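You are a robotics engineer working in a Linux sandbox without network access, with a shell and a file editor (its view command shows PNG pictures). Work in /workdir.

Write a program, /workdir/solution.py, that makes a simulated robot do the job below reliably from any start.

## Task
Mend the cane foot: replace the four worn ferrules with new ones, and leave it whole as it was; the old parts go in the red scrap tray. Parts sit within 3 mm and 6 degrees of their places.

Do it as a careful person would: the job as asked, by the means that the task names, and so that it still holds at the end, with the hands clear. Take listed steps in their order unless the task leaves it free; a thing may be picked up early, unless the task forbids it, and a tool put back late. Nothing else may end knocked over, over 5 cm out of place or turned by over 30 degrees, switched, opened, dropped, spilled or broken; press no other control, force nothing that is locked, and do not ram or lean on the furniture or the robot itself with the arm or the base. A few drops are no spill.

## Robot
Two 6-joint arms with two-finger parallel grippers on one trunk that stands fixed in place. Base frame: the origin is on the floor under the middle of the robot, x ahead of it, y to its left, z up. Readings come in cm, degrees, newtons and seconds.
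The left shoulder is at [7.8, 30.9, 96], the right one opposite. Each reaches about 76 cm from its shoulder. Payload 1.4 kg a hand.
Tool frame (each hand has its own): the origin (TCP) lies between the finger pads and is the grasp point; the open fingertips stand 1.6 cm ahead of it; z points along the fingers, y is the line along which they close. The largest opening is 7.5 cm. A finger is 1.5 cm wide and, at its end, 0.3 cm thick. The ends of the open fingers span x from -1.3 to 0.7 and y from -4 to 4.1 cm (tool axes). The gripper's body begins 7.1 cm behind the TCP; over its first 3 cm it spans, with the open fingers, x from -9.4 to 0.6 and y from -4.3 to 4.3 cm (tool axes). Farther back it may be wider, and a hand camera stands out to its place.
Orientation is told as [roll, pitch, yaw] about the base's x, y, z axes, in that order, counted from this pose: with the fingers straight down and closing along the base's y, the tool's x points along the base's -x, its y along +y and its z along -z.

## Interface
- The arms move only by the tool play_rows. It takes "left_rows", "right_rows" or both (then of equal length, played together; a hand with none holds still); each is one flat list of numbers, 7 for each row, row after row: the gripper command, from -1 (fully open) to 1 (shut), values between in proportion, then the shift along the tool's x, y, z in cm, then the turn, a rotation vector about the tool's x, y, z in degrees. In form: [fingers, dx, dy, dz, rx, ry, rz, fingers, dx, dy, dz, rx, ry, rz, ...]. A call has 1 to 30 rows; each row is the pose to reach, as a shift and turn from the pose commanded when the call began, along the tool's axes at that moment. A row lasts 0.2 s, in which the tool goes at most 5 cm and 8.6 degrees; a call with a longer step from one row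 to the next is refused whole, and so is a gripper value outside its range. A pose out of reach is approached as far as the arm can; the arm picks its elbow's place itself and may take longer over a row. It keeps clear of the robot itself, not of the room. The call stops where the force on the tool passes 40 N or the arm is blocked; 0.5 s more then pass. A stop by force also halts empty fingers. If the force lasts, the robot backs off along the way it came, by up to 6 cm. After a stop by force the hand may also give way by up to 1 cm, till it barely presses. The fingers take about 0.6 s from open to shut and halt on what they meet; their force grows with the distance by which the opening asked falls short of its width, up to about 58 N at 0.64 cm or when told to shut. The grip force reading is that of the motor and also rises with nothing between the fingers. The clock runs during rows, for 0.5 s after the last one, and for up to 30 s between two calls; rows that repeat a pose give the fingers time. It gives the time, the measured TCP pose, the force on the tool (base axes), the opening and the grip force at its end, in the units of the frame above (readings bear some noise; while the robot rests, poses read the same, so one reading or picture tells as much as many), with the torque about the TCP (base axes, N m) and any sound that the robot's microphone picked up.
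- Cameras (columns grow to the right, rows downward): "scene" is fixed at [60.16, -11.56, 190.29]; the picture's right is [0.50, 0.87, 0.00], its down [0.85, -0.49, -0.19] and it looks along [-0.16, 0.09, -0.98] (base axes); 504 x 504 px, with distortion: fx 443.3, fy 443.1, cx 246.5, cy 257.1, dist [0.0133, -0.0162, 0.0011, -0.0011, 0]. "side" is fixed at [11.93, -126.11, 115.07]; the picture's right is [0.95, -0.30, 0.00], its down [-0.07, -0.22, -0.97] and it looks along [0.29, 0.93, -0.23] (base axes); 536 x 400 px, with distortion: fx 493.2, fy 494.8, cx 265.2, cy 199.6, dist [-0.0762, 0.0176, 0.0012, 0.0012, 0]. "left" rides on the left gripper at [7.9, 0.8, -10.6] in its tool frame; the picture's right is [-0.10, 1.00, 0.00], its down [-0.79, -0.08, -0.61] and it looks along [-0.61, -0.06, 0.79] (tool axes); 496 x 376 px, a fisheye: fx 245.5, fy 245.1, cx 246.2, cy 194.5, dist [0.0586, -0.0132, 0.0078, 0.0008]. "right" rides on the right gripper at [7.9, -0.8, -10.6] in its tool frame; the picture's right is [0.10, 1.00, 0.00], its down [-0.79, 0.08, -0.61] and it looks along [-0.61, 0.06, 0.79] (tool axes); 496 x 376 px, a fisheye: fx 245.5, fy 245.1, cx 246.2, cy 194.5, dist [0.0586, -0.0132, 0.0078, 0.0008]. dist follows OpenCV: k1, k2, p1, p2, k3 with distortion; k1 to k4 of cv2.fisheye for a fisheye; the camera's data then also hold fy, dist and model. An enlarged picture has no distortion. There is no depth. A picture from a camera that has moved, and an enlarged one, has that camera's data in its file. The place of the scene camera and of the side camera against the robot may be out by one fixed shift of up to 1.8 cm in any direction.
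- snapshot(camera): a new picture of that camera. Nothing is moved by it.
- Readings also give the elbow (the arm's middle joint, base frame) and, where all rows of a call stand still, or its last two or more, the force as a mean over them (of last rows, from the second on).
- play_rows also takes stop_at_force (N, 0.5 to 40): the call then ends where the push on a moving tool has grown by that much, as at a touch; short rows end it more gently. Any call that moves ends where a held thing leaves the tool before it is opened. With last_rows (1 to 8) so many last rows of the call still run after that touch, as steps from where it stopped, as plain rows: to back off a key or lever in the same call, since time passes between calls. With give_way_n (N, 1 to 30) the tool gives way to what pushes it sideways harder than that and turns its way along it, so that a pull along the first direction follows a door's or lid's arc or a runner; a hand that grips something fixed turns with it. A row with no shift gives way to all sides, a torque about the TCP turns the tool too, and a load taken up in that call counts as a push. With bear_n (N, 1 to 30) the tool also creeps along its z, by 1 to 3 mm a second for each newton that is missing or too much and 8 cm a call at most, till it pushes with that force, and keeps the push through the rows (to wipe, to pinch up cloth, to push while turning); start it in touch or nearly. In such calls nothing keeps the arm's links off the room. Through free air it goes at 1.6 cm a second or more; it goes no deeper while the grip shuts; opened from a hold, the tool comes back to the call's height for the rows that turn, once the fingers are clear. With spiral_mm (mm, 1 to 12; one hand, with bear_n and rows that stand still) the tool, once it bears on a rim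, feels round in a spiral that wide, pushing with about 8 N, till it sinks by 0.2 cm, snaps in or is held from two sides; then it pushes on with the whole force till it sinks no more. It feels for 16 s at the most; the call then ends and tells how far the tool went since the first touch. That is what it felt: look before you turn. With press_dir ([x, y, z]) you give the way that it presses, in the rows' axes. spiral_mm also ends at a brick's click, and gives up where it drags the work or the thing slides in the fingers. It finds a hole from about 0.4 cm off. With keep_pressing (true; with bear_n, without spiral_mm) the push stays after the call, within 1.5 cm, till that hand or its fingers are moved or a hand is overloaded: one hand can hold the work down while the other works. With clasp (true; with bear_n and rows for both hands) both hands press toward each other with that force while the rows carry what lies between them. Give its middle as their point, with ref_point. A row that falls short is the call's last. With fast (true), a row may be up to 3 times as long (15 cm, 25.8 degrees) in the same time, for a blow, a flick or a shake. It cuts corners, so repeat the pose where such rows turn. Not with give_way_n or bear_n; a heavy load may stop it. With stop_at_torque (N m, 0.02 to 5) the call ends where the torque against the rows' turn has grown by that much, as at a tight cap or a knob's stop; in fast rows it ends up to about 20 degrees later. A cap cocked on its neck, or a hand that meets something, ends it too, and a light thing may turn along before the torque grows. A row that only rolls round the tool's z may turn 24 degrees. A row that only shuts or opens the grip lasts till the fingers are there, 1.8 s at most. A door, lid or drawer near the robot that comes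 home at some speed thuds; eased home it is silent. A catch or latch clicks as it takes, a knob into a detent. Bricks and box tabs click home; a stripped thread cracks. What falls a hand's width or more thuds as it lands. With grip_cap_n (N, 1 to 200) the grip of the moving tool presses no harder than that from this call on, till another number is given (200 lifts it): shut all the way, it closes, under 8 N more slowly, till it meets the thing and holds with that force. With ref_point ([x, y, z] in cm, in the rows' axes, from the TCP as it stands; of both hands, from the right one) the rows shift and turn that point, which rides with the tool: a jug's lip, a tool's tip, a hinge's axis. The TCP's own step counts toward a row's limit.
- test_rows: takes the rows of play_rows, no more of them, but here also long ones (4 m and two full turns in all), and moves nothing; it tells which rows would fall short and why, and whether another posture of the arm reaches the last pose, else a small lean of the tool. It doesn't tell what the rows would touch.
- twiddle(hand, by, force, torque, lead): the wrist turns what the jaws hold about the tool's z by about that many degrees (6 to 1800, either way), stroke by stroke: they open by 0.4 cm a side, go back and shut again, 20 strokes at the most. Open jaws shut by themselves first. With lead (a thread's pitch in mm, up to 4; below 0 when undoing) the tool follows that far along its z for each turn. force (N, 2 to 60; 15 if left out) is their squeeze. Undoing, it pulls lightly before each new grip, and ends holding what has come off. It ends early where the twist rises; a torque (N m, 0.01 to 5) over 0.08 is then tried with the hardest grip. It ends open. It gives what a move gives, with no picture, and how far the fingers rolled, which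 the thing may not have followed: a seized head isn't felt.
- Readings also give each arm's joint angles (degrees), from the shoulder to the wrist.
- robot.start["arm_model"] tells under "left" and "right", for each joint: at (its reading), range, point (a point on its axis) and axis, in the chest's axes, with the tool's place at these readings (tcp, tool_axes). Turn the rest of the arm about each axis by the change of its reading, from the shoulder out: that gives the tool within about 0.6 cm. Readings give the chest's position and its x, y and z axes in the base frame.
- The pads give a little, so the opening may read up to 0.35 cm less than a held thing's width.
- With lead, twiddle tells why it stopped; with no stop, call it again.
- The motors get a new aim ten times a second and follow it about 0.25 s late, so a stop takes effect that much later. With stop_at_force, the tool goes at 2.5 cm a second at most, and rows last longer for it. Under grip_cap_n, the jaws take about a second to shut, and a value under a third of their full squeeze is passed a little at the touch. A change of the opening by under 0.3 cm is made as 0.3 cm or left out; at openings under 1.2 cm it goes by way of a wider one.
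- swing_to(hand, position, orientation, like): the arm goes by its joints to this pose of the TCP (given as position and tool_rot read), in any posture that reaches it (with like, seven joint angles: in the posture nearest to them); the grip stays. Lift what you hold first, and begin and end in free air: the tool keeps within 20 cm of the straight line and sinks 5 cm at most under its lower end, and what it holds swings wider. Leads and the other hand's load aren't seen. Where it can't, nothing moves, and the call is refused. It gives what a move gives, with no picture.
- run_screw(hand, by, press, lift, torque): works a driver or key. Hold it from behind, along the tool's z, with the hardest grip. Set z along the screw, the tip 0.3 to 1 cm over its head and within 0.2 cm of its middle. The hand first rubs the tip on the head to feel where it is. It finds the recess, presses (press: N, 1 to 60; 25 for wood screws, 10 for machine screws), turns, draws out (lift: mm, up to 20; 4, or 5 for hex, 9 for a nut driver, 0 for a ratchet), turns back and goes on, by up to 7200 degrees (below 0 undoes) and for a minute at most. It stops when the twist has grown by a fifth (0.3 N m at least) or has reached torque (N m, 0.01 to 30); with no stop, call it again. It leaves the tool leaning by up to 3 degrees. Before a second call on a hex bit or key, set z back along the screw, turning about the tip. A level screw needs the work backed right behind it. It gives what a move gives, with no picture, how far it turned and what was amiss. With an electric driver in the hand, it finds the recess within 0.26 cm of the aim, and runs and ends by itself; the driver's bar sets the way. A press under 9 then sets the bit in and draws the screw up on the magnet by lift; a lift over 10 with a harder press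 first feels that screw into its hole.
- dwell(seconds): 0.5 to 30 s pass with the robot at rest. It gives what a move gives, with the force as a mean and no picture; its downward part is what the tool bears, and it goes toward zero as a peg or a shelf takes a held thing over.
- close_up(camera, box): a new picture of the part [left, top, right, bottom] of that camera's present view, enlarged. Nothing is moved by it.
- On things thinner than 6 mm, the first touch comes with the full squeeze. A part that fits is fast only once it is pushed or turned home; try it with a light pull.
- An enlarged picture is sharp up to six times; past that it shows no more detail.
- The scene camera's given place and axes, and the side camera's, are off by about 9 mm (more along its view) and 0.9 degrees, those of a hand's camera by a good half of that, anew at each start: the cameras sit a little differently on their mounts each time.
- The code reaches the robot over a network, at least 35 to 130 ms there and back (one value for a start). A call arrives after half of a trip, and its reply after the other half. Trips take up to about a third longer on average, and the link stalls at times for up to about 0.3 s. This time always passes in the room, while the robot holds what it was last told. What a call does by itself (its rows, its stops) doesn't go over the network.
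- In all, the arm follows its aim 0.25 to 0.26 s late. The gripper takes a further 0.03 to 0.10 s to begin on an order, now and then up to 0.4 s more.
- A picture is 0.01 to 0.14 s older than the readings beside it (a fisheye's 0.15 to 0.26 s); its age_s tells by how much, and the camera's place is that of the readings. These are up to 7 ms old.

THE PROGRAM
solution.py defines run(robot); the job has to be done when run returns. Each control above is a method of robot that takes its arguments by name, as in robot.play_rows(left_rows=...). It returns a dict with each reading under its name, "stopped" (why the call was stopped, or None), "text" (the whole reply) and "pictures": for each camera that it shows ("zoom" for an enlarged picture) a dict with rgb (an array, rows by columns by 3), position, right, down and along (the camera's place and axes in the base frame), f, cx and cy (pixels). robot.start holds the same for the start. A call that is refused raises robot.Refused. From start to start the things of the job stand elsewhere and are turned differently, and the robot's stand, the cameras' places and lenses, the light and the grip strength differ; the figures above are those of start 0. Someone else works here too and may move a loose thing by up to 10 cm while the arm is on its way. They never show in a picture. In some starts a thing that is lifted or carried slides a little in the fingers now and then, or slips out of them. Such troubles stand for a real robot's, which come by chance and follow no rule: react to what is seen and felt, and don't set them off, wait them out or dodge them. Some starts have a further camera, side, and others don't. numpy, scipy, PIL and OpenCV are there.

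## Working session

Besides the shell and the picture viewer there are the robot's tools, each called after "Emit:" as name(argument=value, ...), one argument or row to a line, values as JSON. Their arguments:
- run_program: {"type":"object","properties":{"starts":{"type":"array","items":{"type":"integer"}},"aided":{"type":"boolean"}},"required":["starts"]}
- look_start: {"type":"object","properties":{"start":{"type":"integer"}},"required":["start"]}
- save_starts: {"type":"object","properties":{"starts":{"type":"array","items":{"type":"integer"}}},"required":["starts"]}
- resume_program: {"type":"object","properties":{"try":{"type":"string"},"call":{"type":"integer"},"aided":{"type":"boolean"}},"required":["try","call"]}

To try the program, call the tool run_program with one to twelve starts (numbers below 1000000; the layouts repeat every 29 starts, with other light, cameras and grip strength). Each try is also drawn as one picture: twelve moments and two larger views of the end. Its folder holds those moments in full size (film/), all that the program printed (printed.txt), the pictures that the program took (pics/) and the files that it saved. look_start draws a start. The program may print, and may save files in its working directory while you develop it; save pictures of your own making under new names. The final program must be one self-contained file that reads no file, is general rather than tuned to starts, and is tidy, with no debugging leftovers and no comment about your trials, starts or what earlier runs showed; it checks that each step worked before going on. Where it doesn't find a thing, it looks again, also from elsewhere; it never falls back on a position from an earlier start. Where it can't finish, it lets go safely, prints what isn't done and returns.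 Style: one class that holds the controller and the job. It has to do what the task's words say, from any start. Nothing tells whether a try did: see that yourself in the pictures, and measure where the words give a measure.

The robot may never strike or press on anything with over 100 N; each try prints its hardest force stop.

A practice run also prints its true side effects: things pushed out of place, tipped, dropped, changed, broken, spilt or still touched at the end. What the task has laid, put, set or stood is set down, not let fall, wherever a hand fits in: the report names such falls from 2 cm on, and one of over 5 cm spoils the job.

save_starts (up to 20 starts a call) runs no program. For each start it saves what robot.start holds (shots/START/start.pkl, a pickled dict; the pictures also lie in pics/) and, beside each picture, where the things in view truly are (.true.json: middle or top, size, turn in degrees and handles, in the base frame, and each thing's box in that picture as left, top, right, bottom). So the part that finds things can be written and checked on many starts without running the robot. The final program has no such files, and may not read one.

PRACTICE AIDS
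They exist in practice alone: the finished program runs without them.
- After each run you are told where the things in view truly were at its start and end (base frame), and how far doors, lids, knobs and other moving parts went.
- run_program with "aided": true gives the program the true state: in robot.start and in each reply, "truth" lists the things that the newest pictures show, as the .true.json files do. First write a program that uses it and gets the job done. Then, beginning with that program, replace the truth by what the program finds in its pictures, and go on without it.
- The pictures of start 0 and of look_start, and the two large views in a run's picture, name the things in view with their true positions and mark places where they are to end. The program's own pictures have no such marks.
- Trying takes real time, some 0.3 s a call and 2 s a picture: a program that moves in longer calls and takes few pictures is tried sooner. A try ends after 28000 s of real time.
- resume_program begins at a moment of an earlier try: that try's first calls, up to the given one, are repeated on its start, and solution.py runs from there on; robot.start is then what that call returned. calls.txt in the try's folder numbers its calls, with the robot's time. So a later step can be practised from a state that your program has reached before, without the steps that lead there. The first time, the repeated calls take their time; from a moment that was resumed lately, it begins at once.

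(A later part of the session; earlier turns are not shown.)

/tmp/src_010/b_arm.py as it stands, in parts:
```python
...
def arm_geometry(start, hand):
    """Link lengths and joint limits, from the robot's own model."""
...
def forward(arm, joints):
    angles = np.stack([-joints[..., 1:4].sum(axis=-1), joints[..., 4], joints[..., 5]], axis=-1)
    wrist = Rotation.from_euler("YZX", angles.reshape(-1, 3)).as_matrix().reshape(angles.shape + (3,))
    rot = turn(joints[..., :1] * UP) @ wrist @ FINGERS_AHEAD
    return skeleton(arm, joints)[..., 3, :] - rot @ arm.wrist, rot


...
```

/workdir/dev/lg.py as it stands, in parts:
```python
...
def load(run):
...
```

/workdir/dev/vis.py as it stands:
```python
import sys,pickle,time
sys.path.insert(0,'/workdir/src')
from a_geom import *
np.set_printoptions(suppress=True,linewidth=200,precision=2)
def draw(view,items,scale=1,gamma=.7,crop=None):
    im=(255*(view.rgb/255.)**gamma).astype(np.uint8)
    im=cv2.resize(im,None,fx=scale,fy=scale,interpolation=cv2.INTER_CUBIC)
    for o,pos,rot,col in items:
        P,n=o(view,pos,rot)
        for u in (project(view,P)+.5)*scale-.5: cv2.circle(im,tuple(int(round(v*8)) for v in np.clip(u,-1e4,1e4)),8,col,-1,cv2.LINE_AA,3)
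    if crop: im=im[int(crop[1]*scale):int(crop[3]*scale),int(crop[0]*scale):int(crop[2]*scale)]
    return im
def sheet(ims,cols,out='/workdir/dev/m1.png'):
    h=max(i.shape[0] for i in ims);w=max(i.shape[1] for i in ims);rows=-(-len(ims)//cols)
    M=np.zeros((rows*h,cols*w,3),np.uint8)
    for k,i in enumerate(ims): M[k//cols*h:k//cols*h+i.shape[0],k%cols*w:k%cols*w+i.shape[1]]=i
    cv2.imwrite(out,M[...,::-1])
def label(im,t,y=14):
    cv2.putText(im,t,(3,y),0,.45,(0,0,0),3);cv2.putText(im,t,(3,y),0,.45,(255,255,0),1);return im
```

```bash
cd /workdir; grep -n "" runs/014_start9/printed.txt | sed -n 1,175p | cut -c1-200
```

```text
1:      fit#-1 fingers 0.69 at [-0.54 -0.23 -0.89] d [-0.54 -0.23 -0.89] axis [-0.  0.  1.]
2:      fit#-1 fingers 0.72 at [-0.39  0.02  0.38] d [-0.39  0.02  0.38] axis [-0. -0.  1.]
3:find_cane #0 t0
4:    1 t3 l at [ 21.38  45.28 102.56] t 18 az 45 miss [ 0.07 -0.02 -0.  ] F [4.4, 1.6, 4.1] w 7.51
5:    2 t5 r at [ 21.26 -45.48 102.58] t 18 az -45 miss [-0.05 -0.15  0.02] F [3.1, -0.9, 3.2] w 7.51
6:      fit#4 ferrule 0.90 at [ 41.07 -32.28  83.24] d [-0.08 -0.16 -0.26] axis [-0.  0.  1.]
7:      fit#4 ferrule 0.94 at [ 40.91 -15.13  83.36] d [-0.02 -0.01 -0.14] axis [-0.  0.  1.]
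8:      fit#4 ferrule 0.90 at [ 52.95 -15.01  83.29] d [ 0.03 -0.04 -0.21] axis [-0.    0.01  1.  ]
9:      fit#4 ferrule 0.99 at [ 53.11 -32.09  83.35] d [-0.05 -0.13 -0.15] axis [0. 0. 1.]
10:register #4 t5
11:    5 t8 r at [ 40.87 -31.84  94.23] t 12 az 0 miss [0.26 0.13 0.19] F [-8.4, -0.1, -2.1] w 7.51
12:      fit#6 ferrule 0.88 at [ 43.24 -31.42  84.6 ] d [2.26 0.55 0.78] axis [-0.04  0.01  1.  ]
13:    7 t10 r at [ 42.92 -31.46  90.89] t 12 az 0 miss [ 0.05 -0.04  0.08] F [-3.4, -1.4, 1.2] w 7.51
14:      fit#8 ferrule 0.89 at [ 43.05 -31.62  84.48] d [-0.19 -0.19 -0.12] axis [-0.04  0.01  1.  ]
15:      tray#3 namespace(pos=array([ 60.94, -37.68,  74.08]), yaw=np.float64(2.7154990740147706), share=0.9143897996357013)
16:   shift [2.07 0.35 0.66] cane [ 48.96 -23.06  74.08] tray namespace(pos=array([ 60.94, -37.68,  74.08]), yaw=np.float64(2.7154990740147706), share=0.9143897996357013)
17:pull_off #8 t10 [ 43.05 -31.62  84.48]
18:    9 t12 r at [ 42.78 -31.71  90.74] t 12 az -0 miss [ 0.1  -0.09  0.04] F [4.7, -0.1, 2.7] w 7.51
19:      fit#10 ferrule 0.89 at [ 43.04 -31.87  84.53] d [-0.01 -0.25  0.05] axis [-0.04  0.01  1.  ]
20:    11 t14 r at [ 42.46 -31.84  85.59] t 14 az 0 miss [-0.16  0.02 -0.15] F [1.0, 0.5, 2.9] w 4.79
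21:      HEARD 13 None ['heard: pop']
22:    13 t17 r at [ 44.93 -31.94  89.33] t 22 az 0 miss [-0.46  0.02 -0.15] F [-0.4, 0.4, 1.8] w 3.06 touch
23:    14 t19 r at [ 42.02 -31.78  91.34] t 13 az 0 miss [-0.48  0.01 -0.23] F [-5.0, 1.6, -1.6] w 3.06 touch
24:scrap #14 t19
25:    15 t22 r at [ 60.07 -39.98  84.  ] t 30 az -0 miss [-0.16 -0.09  0.2 ] F [0.2, 0.3, 2.4] w 3.06
26:      tray moved False
27:    17 t24 r at [ 60.36 -39.81  77.93] t 30 az 0 miss [0.13 0.08 0.33] F [0.1, -0.2, 2.8] w 3.06 touch
28:    19 t27 r at [ 59.97 -39.65  82.97] t 29 az 0 miss [-0.48  0.19 -0.97] F [-0.6, 0.1, -2.6] w 4.15
29:pull_off #19 t27 [ 42.88 -14.62  84.48]
30:    20 t31 r at [ 42.42 -14.55  90.44] t 12 az 22 miss [-0.11  0.21 -0.26] F [7.8, 3.0, 1.1] w 7.45
31:      fit#21 ferrule 0.84 at [ 43.01 -14.    84.65] d [0.13 0.62 0.17] axis [-0.04 -0.01  1.  ]
32:    22 t33 r at [ 42.92 -14.16  86.15] t 15 az 22 miss [0.3 0.  0.3] F [0.5, -1.5, 3.2] w 4.76
33:    23 t34 r at [ 42.81 -14.07  86.06] t 15 az 22 miss [0.19 0.09 0.21] F [-0.3, -0.4, 2.5] w 4.76 touch
34:      HEARD 25 None ['heard: pop']
35:    25 t37 r at [ 45.23 -12.88  90.16] t 24 az 22 miss [-0.28 -0.01 -0.45] F [-0.1, 0.0, 1.6] w 3.09 touch
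36:    26 t39 r at [ 42.56 -14.24  91.81] t 15 az 22 miss [-0.23 -0.2  -0.22] F [-8.7, -3.2, -2.5] w 3.09 touch
37:scrap #26 t39
38:    27 t43 r at [ 54.41 -39.76  83.94] t 20 az 15 miss [-0.13 -0.21  0.16] F [0.4, 0.0, 2.3] w 3.09
39:      tray moved False
40:    29 t44 r at [ 54.41 -39.57  78.05] t 20 az 15 miss [-0.13 -0.02  0.47] F [0.3, -1.1, 5.5] w 3.09 touch
41:    31 t47 r at [ 54.44 -39.37  83.27] t 19 az 15 miss [-0.16  0.13 -0.33] F [-0.4, -0.5, -2.8] w 4.18
42:pull_off #31 t47 [ 55.05 -31.5   84.48]
43:    32 t49 r at [ 54.45 -33.2   90.29] t 17 az -1 miss [-0.25 -1.7  -0.37] F [1.4, -0.7, -3.4] w 7.48
44:      fit#33 ferrule 0.29 at [ 57.53 -32.92  85.18] d [ 2.48 -1.42  0.71] axis [-0.04 -0.02  1.  ]
45:      fit#33 rod 0.31 at [ 55.85 -33.17  87.45] d [ 0.81 -1.67  2.17] axis [-0.03 -0.01  1.  ]
46:Trouble: no ferrule is to be seen on a leg
47:recover #33 t49
48:    34 t51 r at [ 54.5  -31.98  94.28] t 18 az -1 miss [ 0.05  1.22 -0.01] F [-12.1, 1.1, -4.2] w 7.48 touch
49:survey #34 t51
50:    35 t54 r at [ 21.61 -44.97 103.28] t 20 az -45 miss [0.3  0.36 0.72] F [2.4, -0.8, 1.9] w 7.48
51:      tray#36 namespace(pos=array([ 60.95, -37.72,  74.08]), yaw=np.float64(2.7104661504440273), share=0.8342440801457195)
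52:      loose#37 0.90 at [47.38 19.61 75.26] d [ 0.05 -0.06 -0.32] axis [-0.88 -0.46  0.14]
53:      loose#37 0.94 at [52.18 22.25 75.02] d [-0.16 -0.42 -0.56] axis [0.3  0.95 0.13]
54:      loose#38 0.94 at [58.74 32.42 75.39] d [ 0.07 -0.25 -0.19] axis [0.03 0.99 0.15]
55:      loose#39 0.89 at [53.93  6.18 75.01] d [-0.07  0.18 -0.57] axis [ 0.35 -0.92  0.16]
56:   loose [([47.3, 19.6, 75.6], 'new'), ([52.1, 22.2, 75.5], 'new'), ([58.3, 32.2, 76.8], 'new'), ([53.8, 6.2, 75.6], 'new'), ([61.0, -39.9, 76.8], 'worn'), ([55.1, -39.4, 76.6], 'worn')] tray [ 60.
57:pull_off #39 t54 [ 55.05 -31.5   84.48]
58:    40 t61 r at [ 54.52 -30.95  90.23] t 17 az 1 miss [-0.18  0.55 -0.43] F [-10.0, -0.8, -1.6] w 7.48
59:      fit#41 ferrule 0.93 at [ 55.17 -31.56  84.66] d [ 0.12 -0.07  0.18] axis [-0.04  0.01  1.  ]
60:    42 t63 r at [ 54.76 -31.63  85.38] t 20 az 0 miss [-0.01 -0.08 -0.45] F [11.2, 0.5, -1.0] w 4.79
61:    43 t64 r at [ 54.86 -31.45  85.64] t 21 az 0 miss [ 0.09  0.1  -0.19] F [10.9, -1.4, 0.1] w 4.79 touch
62:      STOP 46 stopped in row 7 (right hand): the arm was blocked; the commanded pose is now the measured one []
63:    46 t67 r at [ 54.77 -31.66  85.58] t 20 az 0 miss [-3.84  0.09 -6.92] F [3.6, 1.0, 0.4] w 3.03 touch
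64:      STOP 48 stopped in row 7 (right hand): the arm was blocked; the commanded pose is now the measured one ['heard: pop']
65:    48 t70 r at [ 57.02 -31.74  88.09] t 27 az -0 miss [-1.59  0.01 -4.41] F [0.6, -0.6, -3.7] w 3.03 touch
66:    49 t71 r at [ 54.83 -31.5   91.59] t 21 az 0 miss [ 0.05  0.08 -0.03] F [-9.5, 1.1, -1.7] w 3.03 touch
67:scrap #49 t71
68:    50 t74 r at [ 65.   -43.06  83.93] t 40 az 15 miss [-0.28 -0.61  0.18] F [-0.1, -0.5, 2.1] w 3.03
69:      tray moved False
70:    52 t76 r at [ 65.33 -42.38  77.94] t 40 az 15 miss [0.05 0.07 0.39] F [-1.3, 0.4, 4.0] w 3.03 touch
71:    54 t80 r at [ 65.5  -42.25  83.75] t 41 az 15 miss [ 0.14  0.13 -0.09] F [1.4, -0.7, -3.6] w 4.22
72:pull_off #54 t80 [ 54.88 -14.5   84.48]
73:    55 t82 r at [ 54.42 -14.17  90.53] t 24 az 16 miss [-0.14  0.41 -0.1 ] F [10.7, 2.6, 0.4] w 7.51
74:      fit#56 ferrule 0.75 at [ 55.14 -14.41  84.84] d [0.27 0.09 0.36] axis [-0.04  0.01  1.  ]
75:    57 t84 r at [ 54.97 -14.37  86.26] t 26 az 15 miss [0.18 0.1  0.28] F [0.6, -0.2, 3.0] w 4.79
76:    58 t85 r at [ 54.88 -14.42  86.05] t 26 az 15 miss [0.09 0.05 0.07] F [1.3, 0.5, 2.2] w 4.79 touch
77:      HEARD 60 None ['heard: pop']
78:    60 t90 r at [ 59.27 -12.75  94.16] t 41 az 15 miss [ 0.03  0.16 -0.18] F [-2.3, -1.6, 0.9] w 3.06 touch
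79:    61 t92 r at [ 54.75 -14.4   94.1 ] t 26 az 15 miss [-0.11 -0.16 -0.06] F [-9.2, -3.4, -3.7] w 3.06 touch
80:scrap #61 t92
81:    62 t94 r at [ 63.29 -37.76  83.22] t 39 az 29 miss [-0.48 -0.38 -0.52] F [-8.2, 2.7, 0.6] w 3.06
82:      tray moved False
83:    64 t96 r at [ 64.13 -37.4   78.25] t 40 az 30 miss [ 0.36 -0.02  0.71] F [1.4, -1.1, 5.0] w 3.06 touch
84:    66 t99 r at [ 64.15 -37.33  84.11] t 41 az 31 miss [-0.09  0.07  0.03] F [-1.1, 0.4, -3.1] w 4.15
85:survey #66 t99
86:    67 t102 r at [ 21.28 -45.33 103.  ] t 19 az -45 miss [-0.03 -0.    0.44] F [2.7, -2.1, 3.1] w 4.15
87:      tray#68 namespace(pos=array([ 60.93, -37.68,  74.08]), yaw=np.float64(2.711031677397342), share=0.7822141560798548)
88:      loose#69 0.94 at [52.19 22.25 74.97] d [-0.15 -0.42 -0.61] axis [0.3  0.95 0.13]
89:      loose#69 0.90 at [47.39 19.61 75.22] d [ 0.05 -0.06 -0.36] axis [-0.88 -0.46  0.14]
90:      loose#70 0.95 at [58.75 32.43 75.35] d [ 0.09 -0.23 -0.23] axis [0.02 0.99 0.17]
91:      loose#71 0.89 at [53.95  6.18 74.94] d [-0.05  0.18 -0.64] axis [ 0.36 -0.92  0.16]
92:   loose [([52.1, 22.2, 75.5], 'new'), ([47.3, 19.6, 75.6], 'new'), ([58.3, 32.2, 76.8], 'new'), ([53.8, 6.2, 75.6], 'new'), ([60.9, -39.9, 76.8], 'worn'), ([55.0, -39.4, 76.6], 'worn'), ([66.0, -4
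93:fetch #71 t102 [53.78  6.25 75.58] [ 43.05 -31.62  84.48]
94:plan_pick #71 t102 [53.78  6.25 75.58] [ 43.05 -31.62  84.48]
95:   -> left hold [0.79 0.   0.34] [-0.94 -0.    0.34] cpu 2.4
96:    72 t113 l at [52.98  5.32 80.95] t 29 az -69 miss [-0.99 -0.44 -0.31] F [-10.0, 4.4, 0.3] w 7.51
97:      loose#73 0.85 at [53.42  6.43 75.01] d [-0.37  0.18 -0.57] axis [ 0.34 -0.93  0.16]
98:      STOP 75 stopped in row 6 (left hand): the force on the tool passed its limit at 40 N (the readings are from after the stop); the commanded pose is now the measured one []
99:Trouble: the left arm was stopped in row 6 (left hand): the force on the tool passed its limit at 40 N (the readings are from after the stop); the commanded pose is now the measured one
100:recover #75 t117
101:    76 t118 l at [52.86  6.17 78.9 ] t 28 az -70 miss [-0.03  0.1  -0.59] F [-0.9, -1.2, -3.0] w 4.79 touch
102:survey #76 t118
103:    77 t122 l at [ 21.1   45.3  102.54] t 17 az 45 miss [-0.21 -0.   -0.02] F [2.9, 1.6, 3.1] w 4.79
104:      tray#78 namespace(pos=array([ 60.87, -37.54,  74.08]), yaw=np.float64(2.7167385160587605), share=0.7822141560798548)
105:      loose#79 0.90 at [47.38 19.61 75.26] d [ 0.04 -0.06 -0.32] axis [-0.88 -0.46  0.14]
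106:      loose#79 0.94 at [52.16 22.25 75.08] d [-0.17 -0.42 -0.5 ] axis [0.3  0.95 0.13]
107:      loose#80 0.95 at [58.77 32.45 75.29] d [ 0.11 -0.22 -0.29] axis [0.02 0.98 0.18]
108:      loose#81 0.90 at [52.36  5.88 75.24] d [ 0.02  0.21 -0.34] axis [ 0.19 -0.97  0.13]
109:   loose [([47.3, 19.6, 75.6], 'new'), ([52.1, 22.2, 75.5], 'new'), ([58.3, 32.2, 76.8], 'new'), ([52.3, 5.9, 75.5], 'new'), ([60.9, -39.7, 76.8], 'worn'), ([55.0, -39.3, 76.6], 'worn'), ([65.9, -
110:fetch #81 t122 [47.32 19.6  75.55] [ 43.05 -31.62  84.48]
111:plan_pick #81 t122 [47.32 19.6  75.55] [ 43.05 -31.62  84.48]
112:   -> left hold [-1.15  0.    1.14] [ 0.91 -0.   -0.42] cpu 1.9
113:    82 t132 l at [46.26 19.08 81.29] t 17 az 28 miss [ 0.21  0.14 -0.02] F [-7.3, 4.0, 1.0] w 7.51
114:      loose#83 0.63 at [47.2  20.06 74.95] d [-0.12  0.46 -0.6 ] axis [-0.87 -0.45  0.21]
115:    84 t135 l at [45.94 19.45 75.71] t 13 az 27 miss [-0.03  0.02 -0.1 ] F [-3.2, 0.3, 2.8] w 4.79
116:    86 t138 l at [46.01 19.55 80.29] t 12 az 27 miss [-0.1   0.13 -0.39] F [-2.0, -1.3, -2.8] w 2.96
117:lay_down #86 t138 [ 43.05 -31.62  84.48]
118:    87 t143 l at [44.95 -2.12 79.36] t 17 az -40 miss [ 0.05 -0.04  0.06] F [0.8, -0.7, 2.4] w 2.96
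119:    88 t145 l at [44.96 -2.1  76.25] t 17 az -40 miss [ 0.06 -0.02  0.15] F [0.3, -0.3, 2.5] w 2.96 touch
120:    90 t148 l at [44.93 -2.13 81.95] t 17 az -40 miss [-0.04  0.02 -0.29] F [-0.7, 1.0, -4.2] w 4.15
121:fetch #90 t148 [46.   -3.   75.55] [ 43.05 -31.62  84.48]
122:plan_pick #90 t148 [46.   -3.   75.55] [ 43.05 -31.62  84.48]
123:   -> right hold [0.6  0.   1.37] [-0.77 -0.   -0.64] cpu 4.2
124:    91 t156 l at [ 21.15  45.37 102.78] t 19 az 47 miss [-0.16  0.07  0.22] F [4.0, -0.1, 2.3] w 4.15
125:    93 t164 r at [45.06 -1.84 80.99] t -33 az 141 miss [ 0.01  0.36 -0.4 ] F [-4.9, -6.5, 1.5] w 7.45
126:      loose#94 0.83 at [46.41 -2.02 75.11] d [ 0.41  0.98 -0.43] axis [-0.81  0.55  0.2 ]
127:    95 t166 r at [45.66 -1.24 76.14] t -29 az 146 miss [0.23 0.13 0.1 ] F [-0.9, 1.3, 3.7] w 4.76
128:    97 t170 r at [45.4  -1.55 80.2 ] t -29 az 146 miss [-0.13 -0.18 -0.67] F [-0.8, -0.5, -3.6] w 2.92
129:put_on #97 t170 [ 43.05 -31.62  84.48]
130:    98 t177 r at [ 42.78 -31.4   92.02] t 50 az -21 miss [0.36 0.22 0.04] F [-1.0, 0.3, 3.8] w 2.92
131:      fit#99 ferrule 0.93 at [ 43.09 -31.45  90.62] d [-0.3   0.19 -0.04] axis [-0.03 -0.03  1.  ]
132:      fit#99 rod 0.72 at [ 42.65 -32.14  85.85] d [-0.39 -0.27  0.52] axis [0.01 0.06 1.  ]
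133:    100 t179 r at [ 42.58 -32.03  89.81] t 49 az -22 miss [ 0.18 -0.09  0.06] F [-0.5, 0.7, 3.0] w 2.92
134:      fit#101 ferrule 0.91 at [ 42.84 -32.18  88.37] d [ 0.06 -0.03 -0.05] axis [0.05 0.01 1.  ]
135:      fit#101 rod 0.77 at [ 42.48 -31.95  85.78] d [-0.16  0.19 -0.07] axis [0.02 0.07 1.  ]
136:    102 t181 r at [ 42.16 -31.65  89.74] t 52 az -23 miss [ 0.02 -0.05  0.04] F [-0.2, 0.1, 2.9] w 2.92
137:      fit#103 ferrule 0.91 at [ 42.52 -31.87  88.3 ] d [-0.01  0.01  0.  ] axis [0.01 0.05 1.  ]
138:      fit#103 rod 0.82 at [ 42.46 -31.82  85.82] d [-0.02  0.13  0.03] axis [0.02 0.06 1.  ]
139:    104 t184 r at [ 42.25 -31.32  89.66] t 52 az -22 miss [ 0.12  0.14 -0.07] F [-0.2, 1.3, 4.0] w 2.92
140:      fit#105 ferrule 0.89 at [ 42.62 -31.53  88.24] d [ 0.01 -0.01 -0.  ] axis [0.01 0.06 1.  ]
141:      fit#105 rod 0.80 at [ 42.44 -31.87  85.9 ] d [-0.02 -0.05  0.09] axis [-0.01  0.07  1.  ]
142:    106 t187 r at [ 42.01 -31.47  89.7 ] t 52 az -23 miss [-0.08  0.02 -0.12] F [-0.7, 0.9, 2.4] w 2.92
143:      fit#107 ferrule 0.91 at [ 42.36 -31.67  88.29] d [-0.02  0.01  0.01] axis [0.02 0.06 1.  ]
144:      fit#107 rod 0.81 at [ 42.43 -31.87  85.88] d [-0.01  0.01 -0.03] axis [0.   0.07 1.  ]
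145:    108 t189 r at [ 42.26 -31.62  88.65] t 53 az -23 miss [ 0.25 -0.15  0.27] F [0.3, 1.8, 2.8] w 3.09 touch
146:      fit#109 ferrule 0.91 at [ 42.65 -31.86  87.25] d [ 0.03 -0.   -0.01] axis [0.04 0.05 1.  ]
147:    110 t191 r at [ 42.56 -31.78  87.83] t 54 az -23 miss [ 0.3  -0.16  0.75] F [-4.2, 1.3, 8.8] w 3.16 touch
148:      fit#111 ferrule 0.92 at [ 42.67 -31.87  86.66] d [-0.29  0.16  0.24] axis [0.08 0.02 1.  ]
149:    113 t194 r at [ 42.89 -31.73  91.88] t 54 az -23 miss [0.48 0.07 0.76] F [0.8, 0.2, -4.3] w 5.03
150:press_home #113 t194 [ 43.05 -31.62  84.48]
151:    114 t196 r at [ 42.53 -31.38  91.22] t 12 az -0 miss [-0.15  0.24  0.52] F [-8.7, 0.5, -2.4] w 7.51
152:      fit#115 ferrule 0.83 at [ 42.99 -31.74  84.64] d [-0.05  0.13  0.1 ] axis [-0.03  0.01  1.  ]
153:    116 t198 r at [ 42.31 -31.64  85.82] t 13 az 0 miss [-0.27  0.09 -0.02] F [-1.2, 0.7, 1.9] w 4.79
154:    118 t201 r at [ 42.27 -31.72  85.69] t 13 az 0 miss [ 1.39 -0.04  1.58] F [-2.1, 0.2, 8.9] w 3.06 touch
155:      HEARD 119 None ['heard: snap']
156:    119 t203 r at [ 42.35 -31.78  85.76] t 13 az 0 miss [ 0.62 -0.09  0.73] F [-2.2, 0.7, -0.8] w 3.06 touch
157:    121 t206 r at [ 42.4  -32.18  90.88] t 13 az -0 miss [ 0.04 -0.22  0.13] F [0.5, -0.1, -4.2] w 4.96
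158:fetch #121 t206 [52.05 22.23 75.53] [ 42.88 -14.62  84.48]
159:plan_pick #121 t206 [52.05 22.23 75.53] [ 42.88 -14.62  84.48]
160:   -> left hold [-1.15  0.    1.14] [ 0.91 -0.   -0.42] cpu 2.5
161:    122 t211 r at [ 21.59 -45.29 102.67] t 19 az -45 miss [0.28 0.04 0.11] F [4.2, -3.1, 3.9] w 4.96
162:    123 t216 l at [52.52 23.63 81.45] t 17 az -107 miss [0.04 0.03 0.17] F [-11.4, 2.0, 0.1] w 7.45
163:      loose#124 0.90 at [51.5  22.1  75.28] d [-0.55 -0.13 -0.26] axis [0.31 0.95 0.1 ]
164:    125 t219 l at [52.03 23.51 75.97] t 19 az -108 miss [ 0.07  0.02 -0.01] F [0.0, -1.3, 3.0] w 4.76
165:    127 t223 l at [51.64 23.44 80.19] t 20 az -109 miss [-0.36 -0.01 -0.63] F [-0.6, -0.8, -3.1] w 2.92
166:lay_down #127 t223 [ 42.88 -14.62  84.48]
167:    128 t228 l at [44.59 -2.05 79.28] t 16 az -41 miss [-0.31  0.03 -0.02] F [-4.0, 2.0, 2.1] w 2.92
168:    129 t230 l at [45.03 -2.18 76.21] t 17 az -40 miss [ 0.13 -0.1   0.11] F [0.2, -0.2, 2.6] w 2.92 touch
169:    131 t232 l at [45.29 -2.3  81.98] t 17 az -40 miss [ 0.19 -0.1  -0.25] F [-0.5, -1.0, -3.6] w 4.22
170:fetch #131 t232 [46.   -3.   75.55] [ 42.88 -14.62  84.48]
171:plan_pick #131 t232 [46.   -3.   75.55] [ 42.88 -14.62  84.48]
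172:   -> right hold [0.6  0.   1.37] [-0.77 -0.   -0.64] cpu 4.5
173:    132 t241 l at [ 21.08  45.37 102.99] t 19 az 46 miss [-0.23  0.07  0.43] F [3.5, 1.7, 3.3] w 4.22
174:    134 t249 r at [44.86 -2.5  81.47] t -33 az 140 miss [-0.19 -0.3   0.08] F [-5.5, -6.8, 1.4] w 7.45
175:      loose#135 0.85 at [45.42 -2.21 75.03] d [-0.58  0.79 -0.51] axis [-0.81  0.54  0.21]
```

```bash
cd /workdir; python dev/lg.py 4 380 014_start9 33 41 56 73 ; grep -n "" runs/014_start9/printed.txt | sed -n 175,300p | cut -c1-180
```

```text
175:      loose#135 0.85 at [45.42 -2.21 75.03] d [-0.58  0.79 -0.51] axis [-0.81  0.54  0.21]
176:    136 t251 r at [44.25 -2.31 75.78] t -29 az 146 miss [-0.18 -0.74 -0.19] F [-1.7, -0.2, 4.8] w 4.79
177:    137 t252 r at [44.64 -1.51 76.05] t -28 az 146 miss [0.21 0.06 0.08] F [-3.3, -1.5, -2.0] w 4.76 touch
178:    139 t256 r at [44.71 -1.29 80.49] t -28 az 147 miss [-0.05 -0.09 -0.62] F [0.1, 0.8, -3.8] w 2.92
179:put_on #139 t256 [ 42.88 -14.62  84.48]
180:    140 t261 r at [ 42.38 -14.01  92.4 ] t 50 az 24 miss [-0.01  0.25  0.3 ] F [4.2, 3.5, 0.7] w 2.92
181:      fit#141 ferrule 0.69 at [ 43.14 -13.69  90.88] d [ 0.07  0.04 -0.18] axis [-0.29 -0.11  0.95]
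182:      fit#141 ferrule 0.69 at [ 43.15 -13.68  90.87] d [0.08 0.05 1.01] axis [-0.31 -0.12  0.94]
183:      fit#141 ferrule 0.69 at [ 43.12 -13.7   90.86] d [-0.28 -0.11 -0.27] axis [-0.35 -0.14  0.93]
184:      fit#141 ferrule 0.37 at [ 42.65 -13.87  90.86] d [-0.09  0.   -0.26] axis [0.38 0.14 0.91]
185:      fit#141 ferrule 0.70 at [ 43.1  -13.71  90.85] d [-0.59 -0.24 -0.45] axis [-0.37 -0.15  0.92]
186:      fit#141 ferrule 0.38 at [ 42.98 -13.74  90.9 ] d [ 0.53  0.25 -0.41] axis [0.59 0.24 0.77]
187:      fit#141 rod 0.92 at [ 43.45 -14.33  85.94] d [ 0.44 -0.32  0.49] axis [-0.04  0.05  1.  ]
188:    142 t265 r at [ 43.09 -14.31  90.8 ] t 32 az 22 miss [-0.07  0.03 -0.14] F [-0.6, 1.0, 2.8] w 2.92
189:      fit#143 ferrule 0.87 at [ 43.36 -14.2   89.06] d [ 0.    0.01 -0.04] axis [-0.07 -0.    1.  ]
190:      fit#143 rod 0.56 at [ 43.21 -14.38  85.5 ] d [-0.23 -0.06 -0.44] axis [-0.1  -0.01  1.  ]
191:    144 t268 r at [ 43.   -14.44  89.75] t 30 az 22 miss [0.05 0.03 0.02] F [-1.4, 0.9, 2.7] w 2.92
192:      fit#145 ferrule 0.88 at [ 43.22 -14.37  88.01] d [ 0.01  0.   -0.01] axis [-0.04 -0.    1.  ]
193:      fit#145 rod 0.79 at [ 43.22 -14.35  85.49] d [ 0.    0.03 -0.01] axis [-0.05  0.01  1.  ]
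194:    146 t270 r at [ 43.61 -14.25  88.91] t 32 az 22 miss [0.61 0.19 0.58] F [0.1, 0.6, 4.2] w 2.92 touch
195:      fit#147 ferrule 0.92 at [ 43.63 -14.23  87.2 ] d [-0.25 -0.07  0.06] axis [0.18 0.06 0.98]
196:    148 t271 r at [ 43.84 -14.28  91.31] t 32 az 22 miss [ 0.23 -0.03  0.4 ] F [-1.1, 1.2, -4.4] w 2.92 touch
197:    149 t274 r at [ 42.73 -14.49  89.44] t 45 az 22 miss [-0.03 -0.03 -0.18] F [-0.2, 0.6, 4.4] w 2.92
198:      fit#150 ferrule 0.77 at [ 43.14 -14.35  87.79] d [-0. -0. -0.] axis [-0.03  0.01  1.  ]
199:      fit#150 rod 0.77 at [ 43.17 -14.39  85.47] d [-0.04 -0.04 -0.02] axis [-0.05  0.04  1.  ]
200:    151 t276 r at [ 43.38 -14.33  88.89] t 46 az 22 miss [0.65 0.16 0.67] F [-1.4, 0.7, 4.0] w 3.09 touch
201:      fit#152 ferrule 0.77 at [ 43.6  -14.22  87.28] d [-0.2  -0.03  0.02] axis [0.21 0.07 0.98]
202:    153 t278 r at [ 43.64 -14.26  91.55] t 47 az 22 miss [0.26 0.07 0.66] F [0.3, 0.0, -3.8] w 3.09 touch
203:    154 t281 r at [ 42.45 -14.64  89.27] t 61 az 22 miss [-0.02 -0.08 -0.2 ] F [-3.0, -0.3, 5.1] w 3.09
204:      fit#155 ferrule 0.79 at [ 43.11 -14.43  87.79] d [-0. -0. -0.] axis [-0.03  0.01  1.  ]
205:      fit#155 rod 0.54 at [ 42.99 -14.53  85.48] d [-0.18 -0.14  0.01] axis [-0.06  0.06  1.  ]
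206:    156 t283 r at [ 42.23 -14.66  89.29] t 62 az 22 miss [-0.03 -0.01 -0.18] F [-1.0, 0.2, 4.9] w 3.09
207:      fit#157 ferrule 0.74 at [ 42.94 -14.45  87.81] d [0.03 0.02 0.01] axis [-0.08  0.01  1.  ]
208:      fit#157 rod 0.54 at [ 42.95 -14.53  85.49] d [-0.04  0.    0.01] axis [-0.06  0.06  1.  ]
209:    158 t285 r at [ 42.27 -14.59  88.14] t 62 az 22 miss [0.04 0.07 0.07] F [-0.7, 0.5, 4.2] w 3.09 touch
210:      fit#159 ferrule 0.73 at [ 42.96 -14.38  86.65] d [-0.05 -0.01  0.  ] axis [-0.06  0.01  1.  ]
211:    160 t287 r at [ 42.73 -14.36  87.6 ] t 64 az 22 miss [0.46 0.23 0.82] F [-3.8, -0.2, 6.6] w 3.13 touch
212:      fit#161 ferrule 0.73 at [ 42.94 -14.32  86.51] d [-0.5  -0.2   0.34] axis [-0.01  0.06  1.  ]
213:    162 t289 r at [ 43.21 -14.15  90.45] t 66 az 22 miss [0.48 0.21 0.85] F [0.1, 0.8, -4.2] w 3.13 touch
214:    163 t291 r at [ 42.63 -14.44  88.92] t 67 az 21 miss [ 0.01  0.03 -0.18] F [-1.1, -0.3, 4.1] w 3.13
215:      fit#164 ferrule 0.72 at [ 42.95 -14.38  87.85] d [ 0.03  0.01 -0.  ] axis [-0.02  0.05  1.  ]
216:      fit#164 ferrule 0.72 at [ 42.95 -14.38  87.85] d [0.02 0.01 1.2 ] axis [-0.02  0.05  1.  ]
217:      fit#164 ferrule 0.71 at [ 42.9  -14.4   87.86] d [-0.39 -0.14  0.13] axis [-0.06  0.04  1.  ]
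218:      fit#164 ferrule 0.72 at [ 42.94 -14.38  87.85] d [ 0.32  0.1  -0.24] axis [-0.02  0.06  1.  ]
219:      fit#164 ferrule 0.39 at [ 43.45 -14.2   88.16] d [-0.2  -0.09  0.41] axis [-0.6  -0.16  0.78]
220:      fit#164 ferrule 0.40 at [ 43.06 -14.34  88.16] d [ 0.65  0.19 -0.27] axis [0.54 0.26 0.8 ]
221:      fit#164 rod 0.35 at [ 42.88 -14.55  85.49] d [-0.07 -0.02  0.  ] axis [-0.05  0.07  1.  ]
222:Trouble: the bare leg is not to be seen
223:recover #164 t291
224:    166 t296 r at [ 43.02 -14.35  93.91] t 68 az 21 miss [0.39 0.09 0.99] F [-1.3, -0.3, -3.5] w 3.13 touch
225:lay_down #166 t296 [ 55.05 -31.5   84.48]
226:    167 t303 r at [ 47.34 -49.71  80.06] t -32 az -119 miss [ 0.94 -0.75  1.06] F [-7.1, 4.9, 1.2] w 3.13
227:    168 t304 r at [ 47.36 -49.67  76.77] t -32 az -119 miss [ 0.96 -0.71  0.97] F [-1.6, 0.2, 2.4] w 3.13 touch
228:    170 t307 r at [ 47.75 -49.76  83.07] t -33 az -119 miss [ 0.42 -0.19  0.43] F [-0.4, -0.6, -3.5] w 4.22
229:survey #170 t307
230:    171 t311 r at [ 21.34 -45.43 102.62] t 20 az -45 miss [ 0.03 -0.1   0.06] F [3.8, -1.4, 3.1] w 4.22
231:      tray#172 namespace(pos=array([ 60.83, -37.66,  74.08]), yaw=np.float64(2.7247484017926604), share=0.782608695652174)
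232:      loose#173 0.91 at [ 49.7  -48.57  75.14] d [ 0.37  0.09 -0.44] axis [-0.57 -0.81  0.15]
233:      loose#174 0.94 at [58.72 32.45 75.46] d [ 0.06 -0.22 -0.12] axis [0.01 0.98 0.19]
234:      loose#175 0.90 at [52.35  5.88 75.28] d [ 0.02  0.21 -0.3 ] axis [ 0.19 -0.97  0.13]
235:   loose [([49.6, -48.3, 75.6], 'new'), ([58.3, 32.3, 76.8], 'new'), ([52.3, 5.9, 75.5], 'new'), ([60.8, -39.9, 76.8], 'worn'), ([54.9, -39.4, 76.6], 'worn'), ([65.9, -42.2, 76
236:press_home #175 t311 [ 42.88 -14.62  84.48]
237:    176 t317 r at [ 42.18 -14.73  90.71] t 12 az 23 miss [-0.35  0.03  0.01] F [-7.0, -3.0, -1.2] w 7.51
238:      fit#177 ferrule 0.07 at [ 43.81 -15.69  85.34] d [ 0.8  -1.68  0.69] axis [-0.01 -0.    1.  ]
239:      fit#177 rod 0.47 at [ 42.96 -14.    85.2 ] d [-0.05  0.01 -0.25] axis [-0.05 -0.03  1.  ]
240:Trouble: no ferrule is to be seen on a leg
241:recover #177 t317
242:survey #177 t317
243:    178 t321 r at [ 21.65 -45.24 102.75] t 19 az -44 miss [0.34 0.09 0.19] F [4.2, -2.4, 3.2] w 7.51
244:      tray#179 namespace(pos=array([ 60.96, -37.65,  74.08]), yaw=np.float64(2.707631169832097), share=0.7844202898550725)
245:      loose#180 0.91 at [ 49.69 -48.55  75.17] d [ 0.36  0.11 -0.41] axis [-0.57 -0.81  0.15]
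246:      loose#181 0.94 at [58.74 32.42 75.37] d [ 0.08 -0.25 -0.21] axis [0.03 0.99 0.15]
247:      loose#182 0.90 at [52.4   5.85 75.04] d [ 0.06  0.19 -0.54] axis [ 0.19 -0.97  0.12]
248:   loose [([49.6, -48.3, 75.6], 'new'), ([58.3, 32.2, 76.8], 'new'), ([52.3, 5.9, 75.5], 'new'), ([61.0, -39.9, 76.8], 'worn'), ([55.1, -39.4, 76.6], 'worn'), ([66.0, -42.2, 76
249:fetch #182 t321 [ 49.6  -48.31  75.57] [ 42.88 -14.62  84.48]
250:plan_pick #182 t321 [ 49.6  -48.31  75.57] [ 42.88 -14.62  84.48]
251:   -> right hold [0.6  0.   1.37] [-0.77 -0.   -0.64] cpu 4.5
252:    183 t333 r at [ 49.46 -49.89  81.87] t -31 az -125 miss [ 0.57 -0.58  0.43] F [-8.0, 7.3, 2.0] w 7.51
253:      loose#184 0.68 at [ 48.66 -48.48  75.12] d [-0.94 -0.17 -0.45] axis [-0.51 -0.83  0.2 ]
254:    185 t335 r at [ 48.26 -49.73  76.26] t -28 az -122 miss [ 0.21 -0.24  0.22] F [-5.7, 2.7, 2.0] w 4.79
255:    186 t336 r at [ 48.6  -49.99  76.33] t -28 az -122 miss [ 0.55 -0.5   0.29] F [2.8, -3.5, -1.3] w 4.79 touch
256:    188 t340 r at [ 48.57 -49.73  80.8 ] t -29 az -122 miss [-0.11  0.23 -0.55] F [0.4, -1.6, -3.7] w 2.96
257:put_on #188 t340 [ 42.88 -14.62  84.48]
258:    189 t346 r at [ 42.05 -14.64  91.96] t 51 az 22 miss [-0.34 -0.38 -0.14] F [1.0, -1.7, 3.5] w 2.96
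259:      fit#190 ferrule 0.77 at [ 42.68 -14.48  90.52] d [-0.11 -0.12 -0.12] axis [-0.09  0.05  0.99]
260:      fit#190 rod 0.91 at [ 43.33 -14.21  85.9 ] d [ 0.32 -0.21  0.45] axis [-0.05  0.05  1.  ]
261:    191 t349 r at [ 42.51 -14.39  89.53] t 48 az 23 miss [-0.34 -0.07 -0.35] F [-2.5, 0.6, 2.5] w 2.96
262:      fit#192 ferrule 0.59 at [ 42.89 -14.22  87.93] d [-0.12 -0.02 -0.13] axis [0.18 0.11 0.98]
263:      fit#192 ferrule 0.56 at [ 42.88 -14.22  87.94] d [-0.13 -0.02  1.08] axis [0.19 0.12 0.97]
264:      fit#192 ferrule 0.54 at [ 42.9  -14.21  88.07] d [-0.48 -0.18  0.  ] axis [-0.08  0.01  1.  ]
265:      fit#192 ferrule 0.67 at [ 42.83 -14.24  88.07] d [ 0.17  0.11 -0.13] axis [0.21 0.13 0.97]
266:      fit#192 ferrule 0.28 at [ 43.37 -14.03  87.56] d [-0.37 -0.13 -0.64] axis [-0.55 -0.16  0.82]
267:      fit#192 ferrule 0.54 at [ 42.85 -14.23  88.05] d [ 0.48  0.25 -0.4 ] axis [0.38 0.19 0.91]
268:      fit#192 rod 0.92 at [ 43.18 -14.43  85.87] d [-0.14 -0.22 -0.03] axis [-0.06  0.05  1.  ]
269:    193 t353 r at [ 42.46 -14.61  90.01] t 63 az 24 miss [ 0.03 -0.08 -0.36] F [-0.8, 1.0, 3.9] w 2.96
270:      fit#194 ferrule 0.69 at [ 43.04 -14.43  88.68] d [-0.14 -0.07  0.02] axis [-0.01  0.06  1.  ]
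271:      fit#194 ferrule 0.67 at [ 43.06 -14.43  88.66] d [-0.13 -0.06  1.2 ] axis [0.01 0.07 1.  ]
272:      fit#194 ferrule 0.68 at [ 43.03 -14.43  88.7 ] d [-0.54 -0.24 -0.01] axis [-0.02  0.06  1.  ]
273:      fit#194 ferrule 0.67 at [ 43.05 -14.43  88.69] d [ 0.24  0.1  -0.07] axis [0.08 0.11 0.99]
274:      fit#194 ferrule 0.44 at [ 43.17 -14.38  88.93] d [-0.75 -0.33  0.03] axis [-0.54 -0.14  0.83]
275:      fit#194 ferrule 0.57 at [ 43.02 -14.44  88.9 ] d [ 0.53  0.24 -0.08] axis [0.32 0.21 0.92]
276:      fit#194 rod 0.89 at [ 43.06 -14.57  86.09] d [-0.13 -0.14  0.22] axis [-0.06  0.06  1.  ]
277:    195 t356 r at [ 42.9  -14.5   89.04] t 64 az 24 miss [0.44 0.11 0.53] F [-0.7, 1.2, 3.8] w 2.96 touch
278:      fit#196 ferrule 0.48 at [ 43.27 -14.34  87.88] d [-0.21 -0.06  0.16] axis [0.08 0.09 0.99]
279:      fit#196 ferrule 0.52 at [ 43.26 -14.34  87.87] d [-0.22 -0.06  1.35] axis [0.05 0.08 1.  ]
280:      fit#196 ferrule 0.64 at [ 43.13 -14.4   87.93] d [-0.73 -0.29  0.21] axis [-0.04  0.04  1.  ]
281:      fit#196 ferrule 0.69 at [ 43.23 -14.36  87.93] d [0.11 0.09 0.08] axis [0.07 0.08 0.99]
282:      fit#196 ferrule 0.41 at [ 43.43 -14.28  88.09] d [-0.79 -0.33  0.22] axis [-0.68 -0.21  0.71]
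283:      fit#196 ferrule 0.46 at [ 43.21 -14.37  88.19] d [0.39 0.21 0.07] axis [0.45 0.24 0.86]
284:    197 t358 r at [ 42.85 -14.84  90.98] t 64 az 24 miss [-0.05 -0.34 -0.06] F [0.2, 0.7, -4.2] w 2.96 touch
285:    198 t360 r at [ 42.85 -14.67  89.51] t 64 az 24 miss [ 0.07 -0.17 -0.17] F [0.0, 1.2, 3.7] w 2.96
286:      fit#199 ferrule 0.55 at [ 43.35 -14.5   88.21] d [ 0.27  0.11 -0.2 ] axis [0.04 0.08 1.  ]
287:      fit#199 ferrule 0.55 at [ 43.35 -14.5   88.2 ] d [0.27 0.11 0.99] axis [0.04 0.07 1.  ]
288:      fit#199 ferrule 0.54 at [ 43.36 -14.5   88.2 ] d [-0.06 -0.04 -0.09] axis [0.01 0.06 1.  ]
289:      fit#199 ferrule 0.56 at [ 43.32 -14.51  88.28] d [ 0.51  0.22 -0.38] axis [0.1  0.11 0.99]
290:      fit#199 ferrule 0.35 at [ 43.53 -14.43  88.21] d [-0.25 -0.13 -0.08] axis [-0.6  -0.17  0.78]
291:      fit#199 ferrule 0.49 at [ 43.35 -14.5   88.46] d [ 0.72  0.3  -0.54] axis [0.32 0.2  0.93]
292:      fit#199 rod 0.89 at [ 42.91 -14.61  86.05] d [-0.14 -0.04 -0.04] axis [-0.13  0.03  0.99]
293:    200 t363 r at [ 42.22 -14.74  89.57] t 70 az 24 miss [ 0.   -0.03 -0.23] F [1.0, 0.2, 4.1] w 2.96
294:      fit#201 ferrule 0.75 at [ 42.85 -14.54  88.36] d [0.   0.   0.04] axis [0.   0.08 1.  ]
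295:      fit#201 rod 0.95 at [ 42.87 -14.62  86.1 ] d [-0.04 -0.01  0.05] axis [-0.08  0.06  0.99]
296:    202 t365 r at [ 42.7  -14.58  89.04] t 72 az 24 miss [0.48 0.16 0.63] F [-0.4, 1.7, 5.7] w 2.96 touch
297:      fit#203 ferrule 0.43 at [ 43.07 -14.45  88.09] d [-0.3  -0.1   0.23] axis [0.06 0.08 1.  ]
298:      fit#203 ferrule 0.46 at [ 43.17 -14.41  87.96] d [-0.21 -0.06  1.3 ] axis [0.06 0.08 0.99]
299:      fit#203 ferrule 0.34 at [ 42.82 -14.56  88.09] d [-0.93 -0.38  0.2 ] axis [-0.25 -0.05  0.97]
300:      fit#203 ferrule 0.54 at [ 42.95 -14.5   88.4 ] d [-0.07  0.    0.43] axis [0.15 0.12 0.98]
```

View /workdir/dev/m1.png

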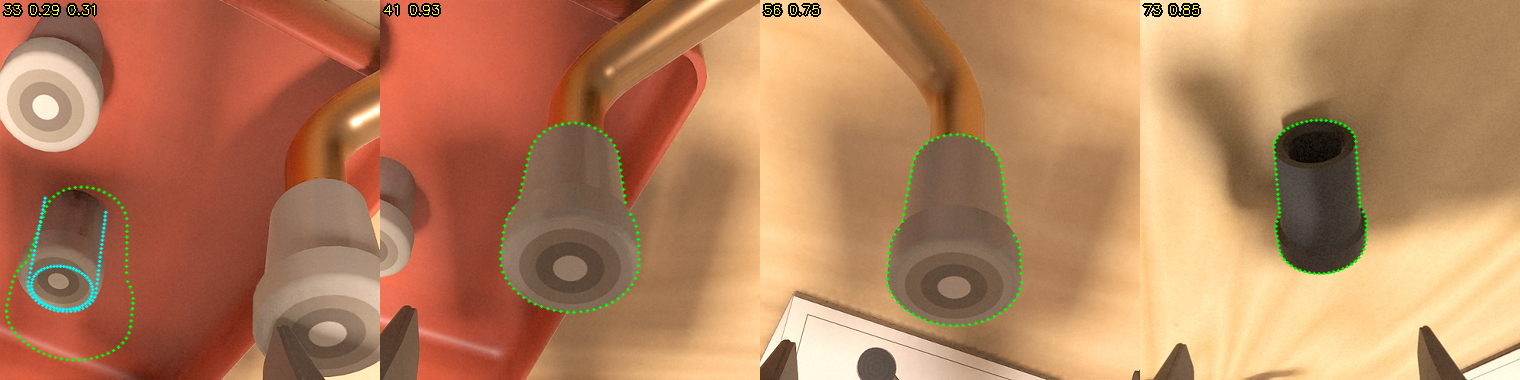

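```bash
cd /workdir; sed -n 28,36p runs/014_start9/calls.txt | cut -c1-300; cat > /tmp/p1.py <<'E'
import sys; sys.path.insert(0,'/workdir/dev')
from lg import *
np.set_printoptions(suppress=True, linewidth=200, precision=2)
import pickle
run,n=sys.argv[1],int(sys.argv[2])
s=int(run.split('start')[1])%29
start=pickle.load(open(f'/workdir/shots/{s}/start.pkl','rb'))
V,F,P=load(run)
for e in P:
    if e[1] in (n-1,n,n+1,n+2):
        arm=arm_geometry(start,e[2])
        pos,rot=forward(arm,e[3])
        print(e[1],e[2],len(e[3]))
        if e[1]==n:
            for p,j in zip(pos,e[3]): print('   ',p,np.degrees(j))
        print('  end',np.degrees(e[4]),{k:v for k,v in e[5].items() if k.startswith(e[2]) or k=='t'})
E
python /tmp/p1.py 014_start9 32; python /tmp/p1.py 014_start1 32
```

```text
28 42.6 s snapshot
29 44.5 s play_rows
30 45.6 s play_rows
31 47.4 s play_rows
32 49.0 s play_rows
33 49.0 s close_up
34 50.8 s play_rows
35 53.8 s play_rows
36 53.9 s snapshot
31 right 6
  end [-11.82  42.31 -56.75 -58.28   9.17 -25.71] {'t': 47.4, 'right_position': [54.44, -39.37, 83.27], 'right_tool_rot': [0.5, -19.5, 15.2], 'right_force': [-0.4, -0.5, -2.8], 'right_wrist_torque': [-0.06, -0.05, -0.06], 'right_gripper_width': 4.18, 'right_finger_force': 0.1, 'right_joint angles': [-11.8, 47.7, 0.0, 70.4, 44.6, 80.9, -25.7], 'right_elbow': [27.11, -34.39, 113.8], "right joints allow a turn about the tool's z of": [150.0, -90.0]}
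32 right 5
    [ 54.96 -37.82  86.08] [ -9.61  44.51 -54.29 -61.36   6.98 -20.78]
    [ 55.06 -34.85  88.84] [ -5.86  45.97 -50.52 -66.33   3.76 -11.81]
    [ 54.93 -32.48  91.04] [ -2.87  47.14 -47.53 -70.28   1.19  -4.68]
    [ 54.8  -31.3   92.14] [ -1.38  47.72 -46.03 -72.25  -0.09  -1.11]
    [ 54.8  -31.3   92.14] [ -1.38  47.72 -46.03 -72.25  -0.09  -1.11]
  end [ -2.43  45.69 -46.54 -71.98  -3.17  -2.71] {'t': 49.0, 'right_position': [54.45, -33.2, 90.29], 'right_tool_rot': [-4.0, -17.0, 0.4], 'right_force': [1.4, -0.7, -3.4], 'right_wrist_torque': [-0.12, -0.04, 0.02], 'right_gripper_width': 7.48, 'right_finger_force': 0.0, 'right_joint angles': [-2.5, 44.3, 0.0, 60.4, 58.1, 93.2, -2.7], 'right_elbow': [26.38, -30.9, 114.91], "right joints allow a turn about the tool's z of": [120.0, -120.0]}
34 right 4
  end [ -1.36  45.42 -36.98 -80.87  -2.4   -1.58] {'t': 50.8, 'right_position': [54.5, -31.98, 94.28], 'right_tool_rot': [-2.9, -17.5, 0.3], 'right_force': [-12.1, 1.1, -4.2], 'right_wrist_torque': [0.05, -0.06, 0.0], 'right_gripper_width': 7.48, 'right_finger_force': 0.1, 'right_joint angles': [-1.4, 44.6, 0.0, 50.7, 67.1, 92.4, -1.6], 'right_elbow': [26.49, -30.49, 114.81], "right joints allow a turn about the tool's z of": [120.0, -120.0]}
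31 right 6
  end [ -2.04  41.28 -55.47 -54.22  21.35 -42.79] {'t': 50.3, 'right_position': [58.2, -28.58, 83.76], 'right_tool_rot': [-0.1, -30.0, 44.9], 'right_force': [-1.2, -0.1, -3.5], 'right_wrist_torque': [-0.09, -0.11, 0.04], 'right_gripper_width': 4.22, 'right_finger_force': 0.1, 'right_joint angles': [-2.0, 48.7, 0.0, 69.2, 40.5, 68.7, -42.8], 'right_elbow': [27.79, -30.8, 113.38], "right joints allow a turn about the tool's z of": [160.0, -70.0]}
32 right 8
    [ 58.3  -27.85  86.02] [ -0.64  43.18 -53.67 -56.46  18.56 -37.91]
    [ 57.66 -26.43  87.13] [  1.64  44.2  -52.55 -58.72  14.65 -29.93]
    [ 57.01 -25.    88.3 ] [  3.95  45.24 -51.42 -60.99  10.7  -21.89]
    [ 56.35 -23.55  89.51] [  6.27  46.28 -50.28 -63.28   6.74 -13.8 ]
    [ 55.69 -22.12  90.76] [  8.6   47.33 -49.14 -65.58   2.75  -5.68]
    [ 55.15 -20.99  91.78] [ 10.46  48.17 -48.22 -67.43  -0.44   0.84]
    [ 54.89 -20.43  92.29] [ 11.4   48.59 -47.77 -68.35  -2.04   4.1 ]
    [ 54.89 -20.43  92.29] [ 11.4   48.59 -47.77 -68.35  -2.04   4.1 ]
  end [  8.1   45.55 -49.14 -67.24  -9.66   0.76] {'t': 52.6, 'right_position': [55.22, -25.76, 89.35], 'right_tool_rot': [-9.4, -19.3, 7.3], 'right_force': [1.8, -8.8, -5.4], 'right_wrist_torque': [-0.06, -0.07, 0.11], 'right_gripper_width': 7.42, 'right_finger_force': 0.1, 'right_joint angles': [8.1, 44.4, 0.0, 63.0, 53.4, 99.7, 0.8], 'right_elbow': [26.31, -27.09, 114.91], "right joints allow a turn about the tool's z of": [110.0, -120.0]}
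34 right 14
  end [-45.05 108.8  -94.76 -85.43   0.01  -0.62] {'t': 56.9, 'right_position': [21.13, -45.22, 102.94], 'right_tool_rot': [-0.2, -18.6, -44.4], 'right_force': [4.0, -1.6, 4.2], 'right_wrist_torque': [-0.12, -0.01, -0.06], 'right_gripper_width': 7.49, 'right_finger_force': 0.1, 'right_joint angles': [-45.1, -18.8, 0.0, 108.5, 71.7, 89.9, -0.6], 'right_elbow': [1.4, -25.41, 121.01], "right joints allow a turn about the tool's z of": [130.0, -130.0]}
```

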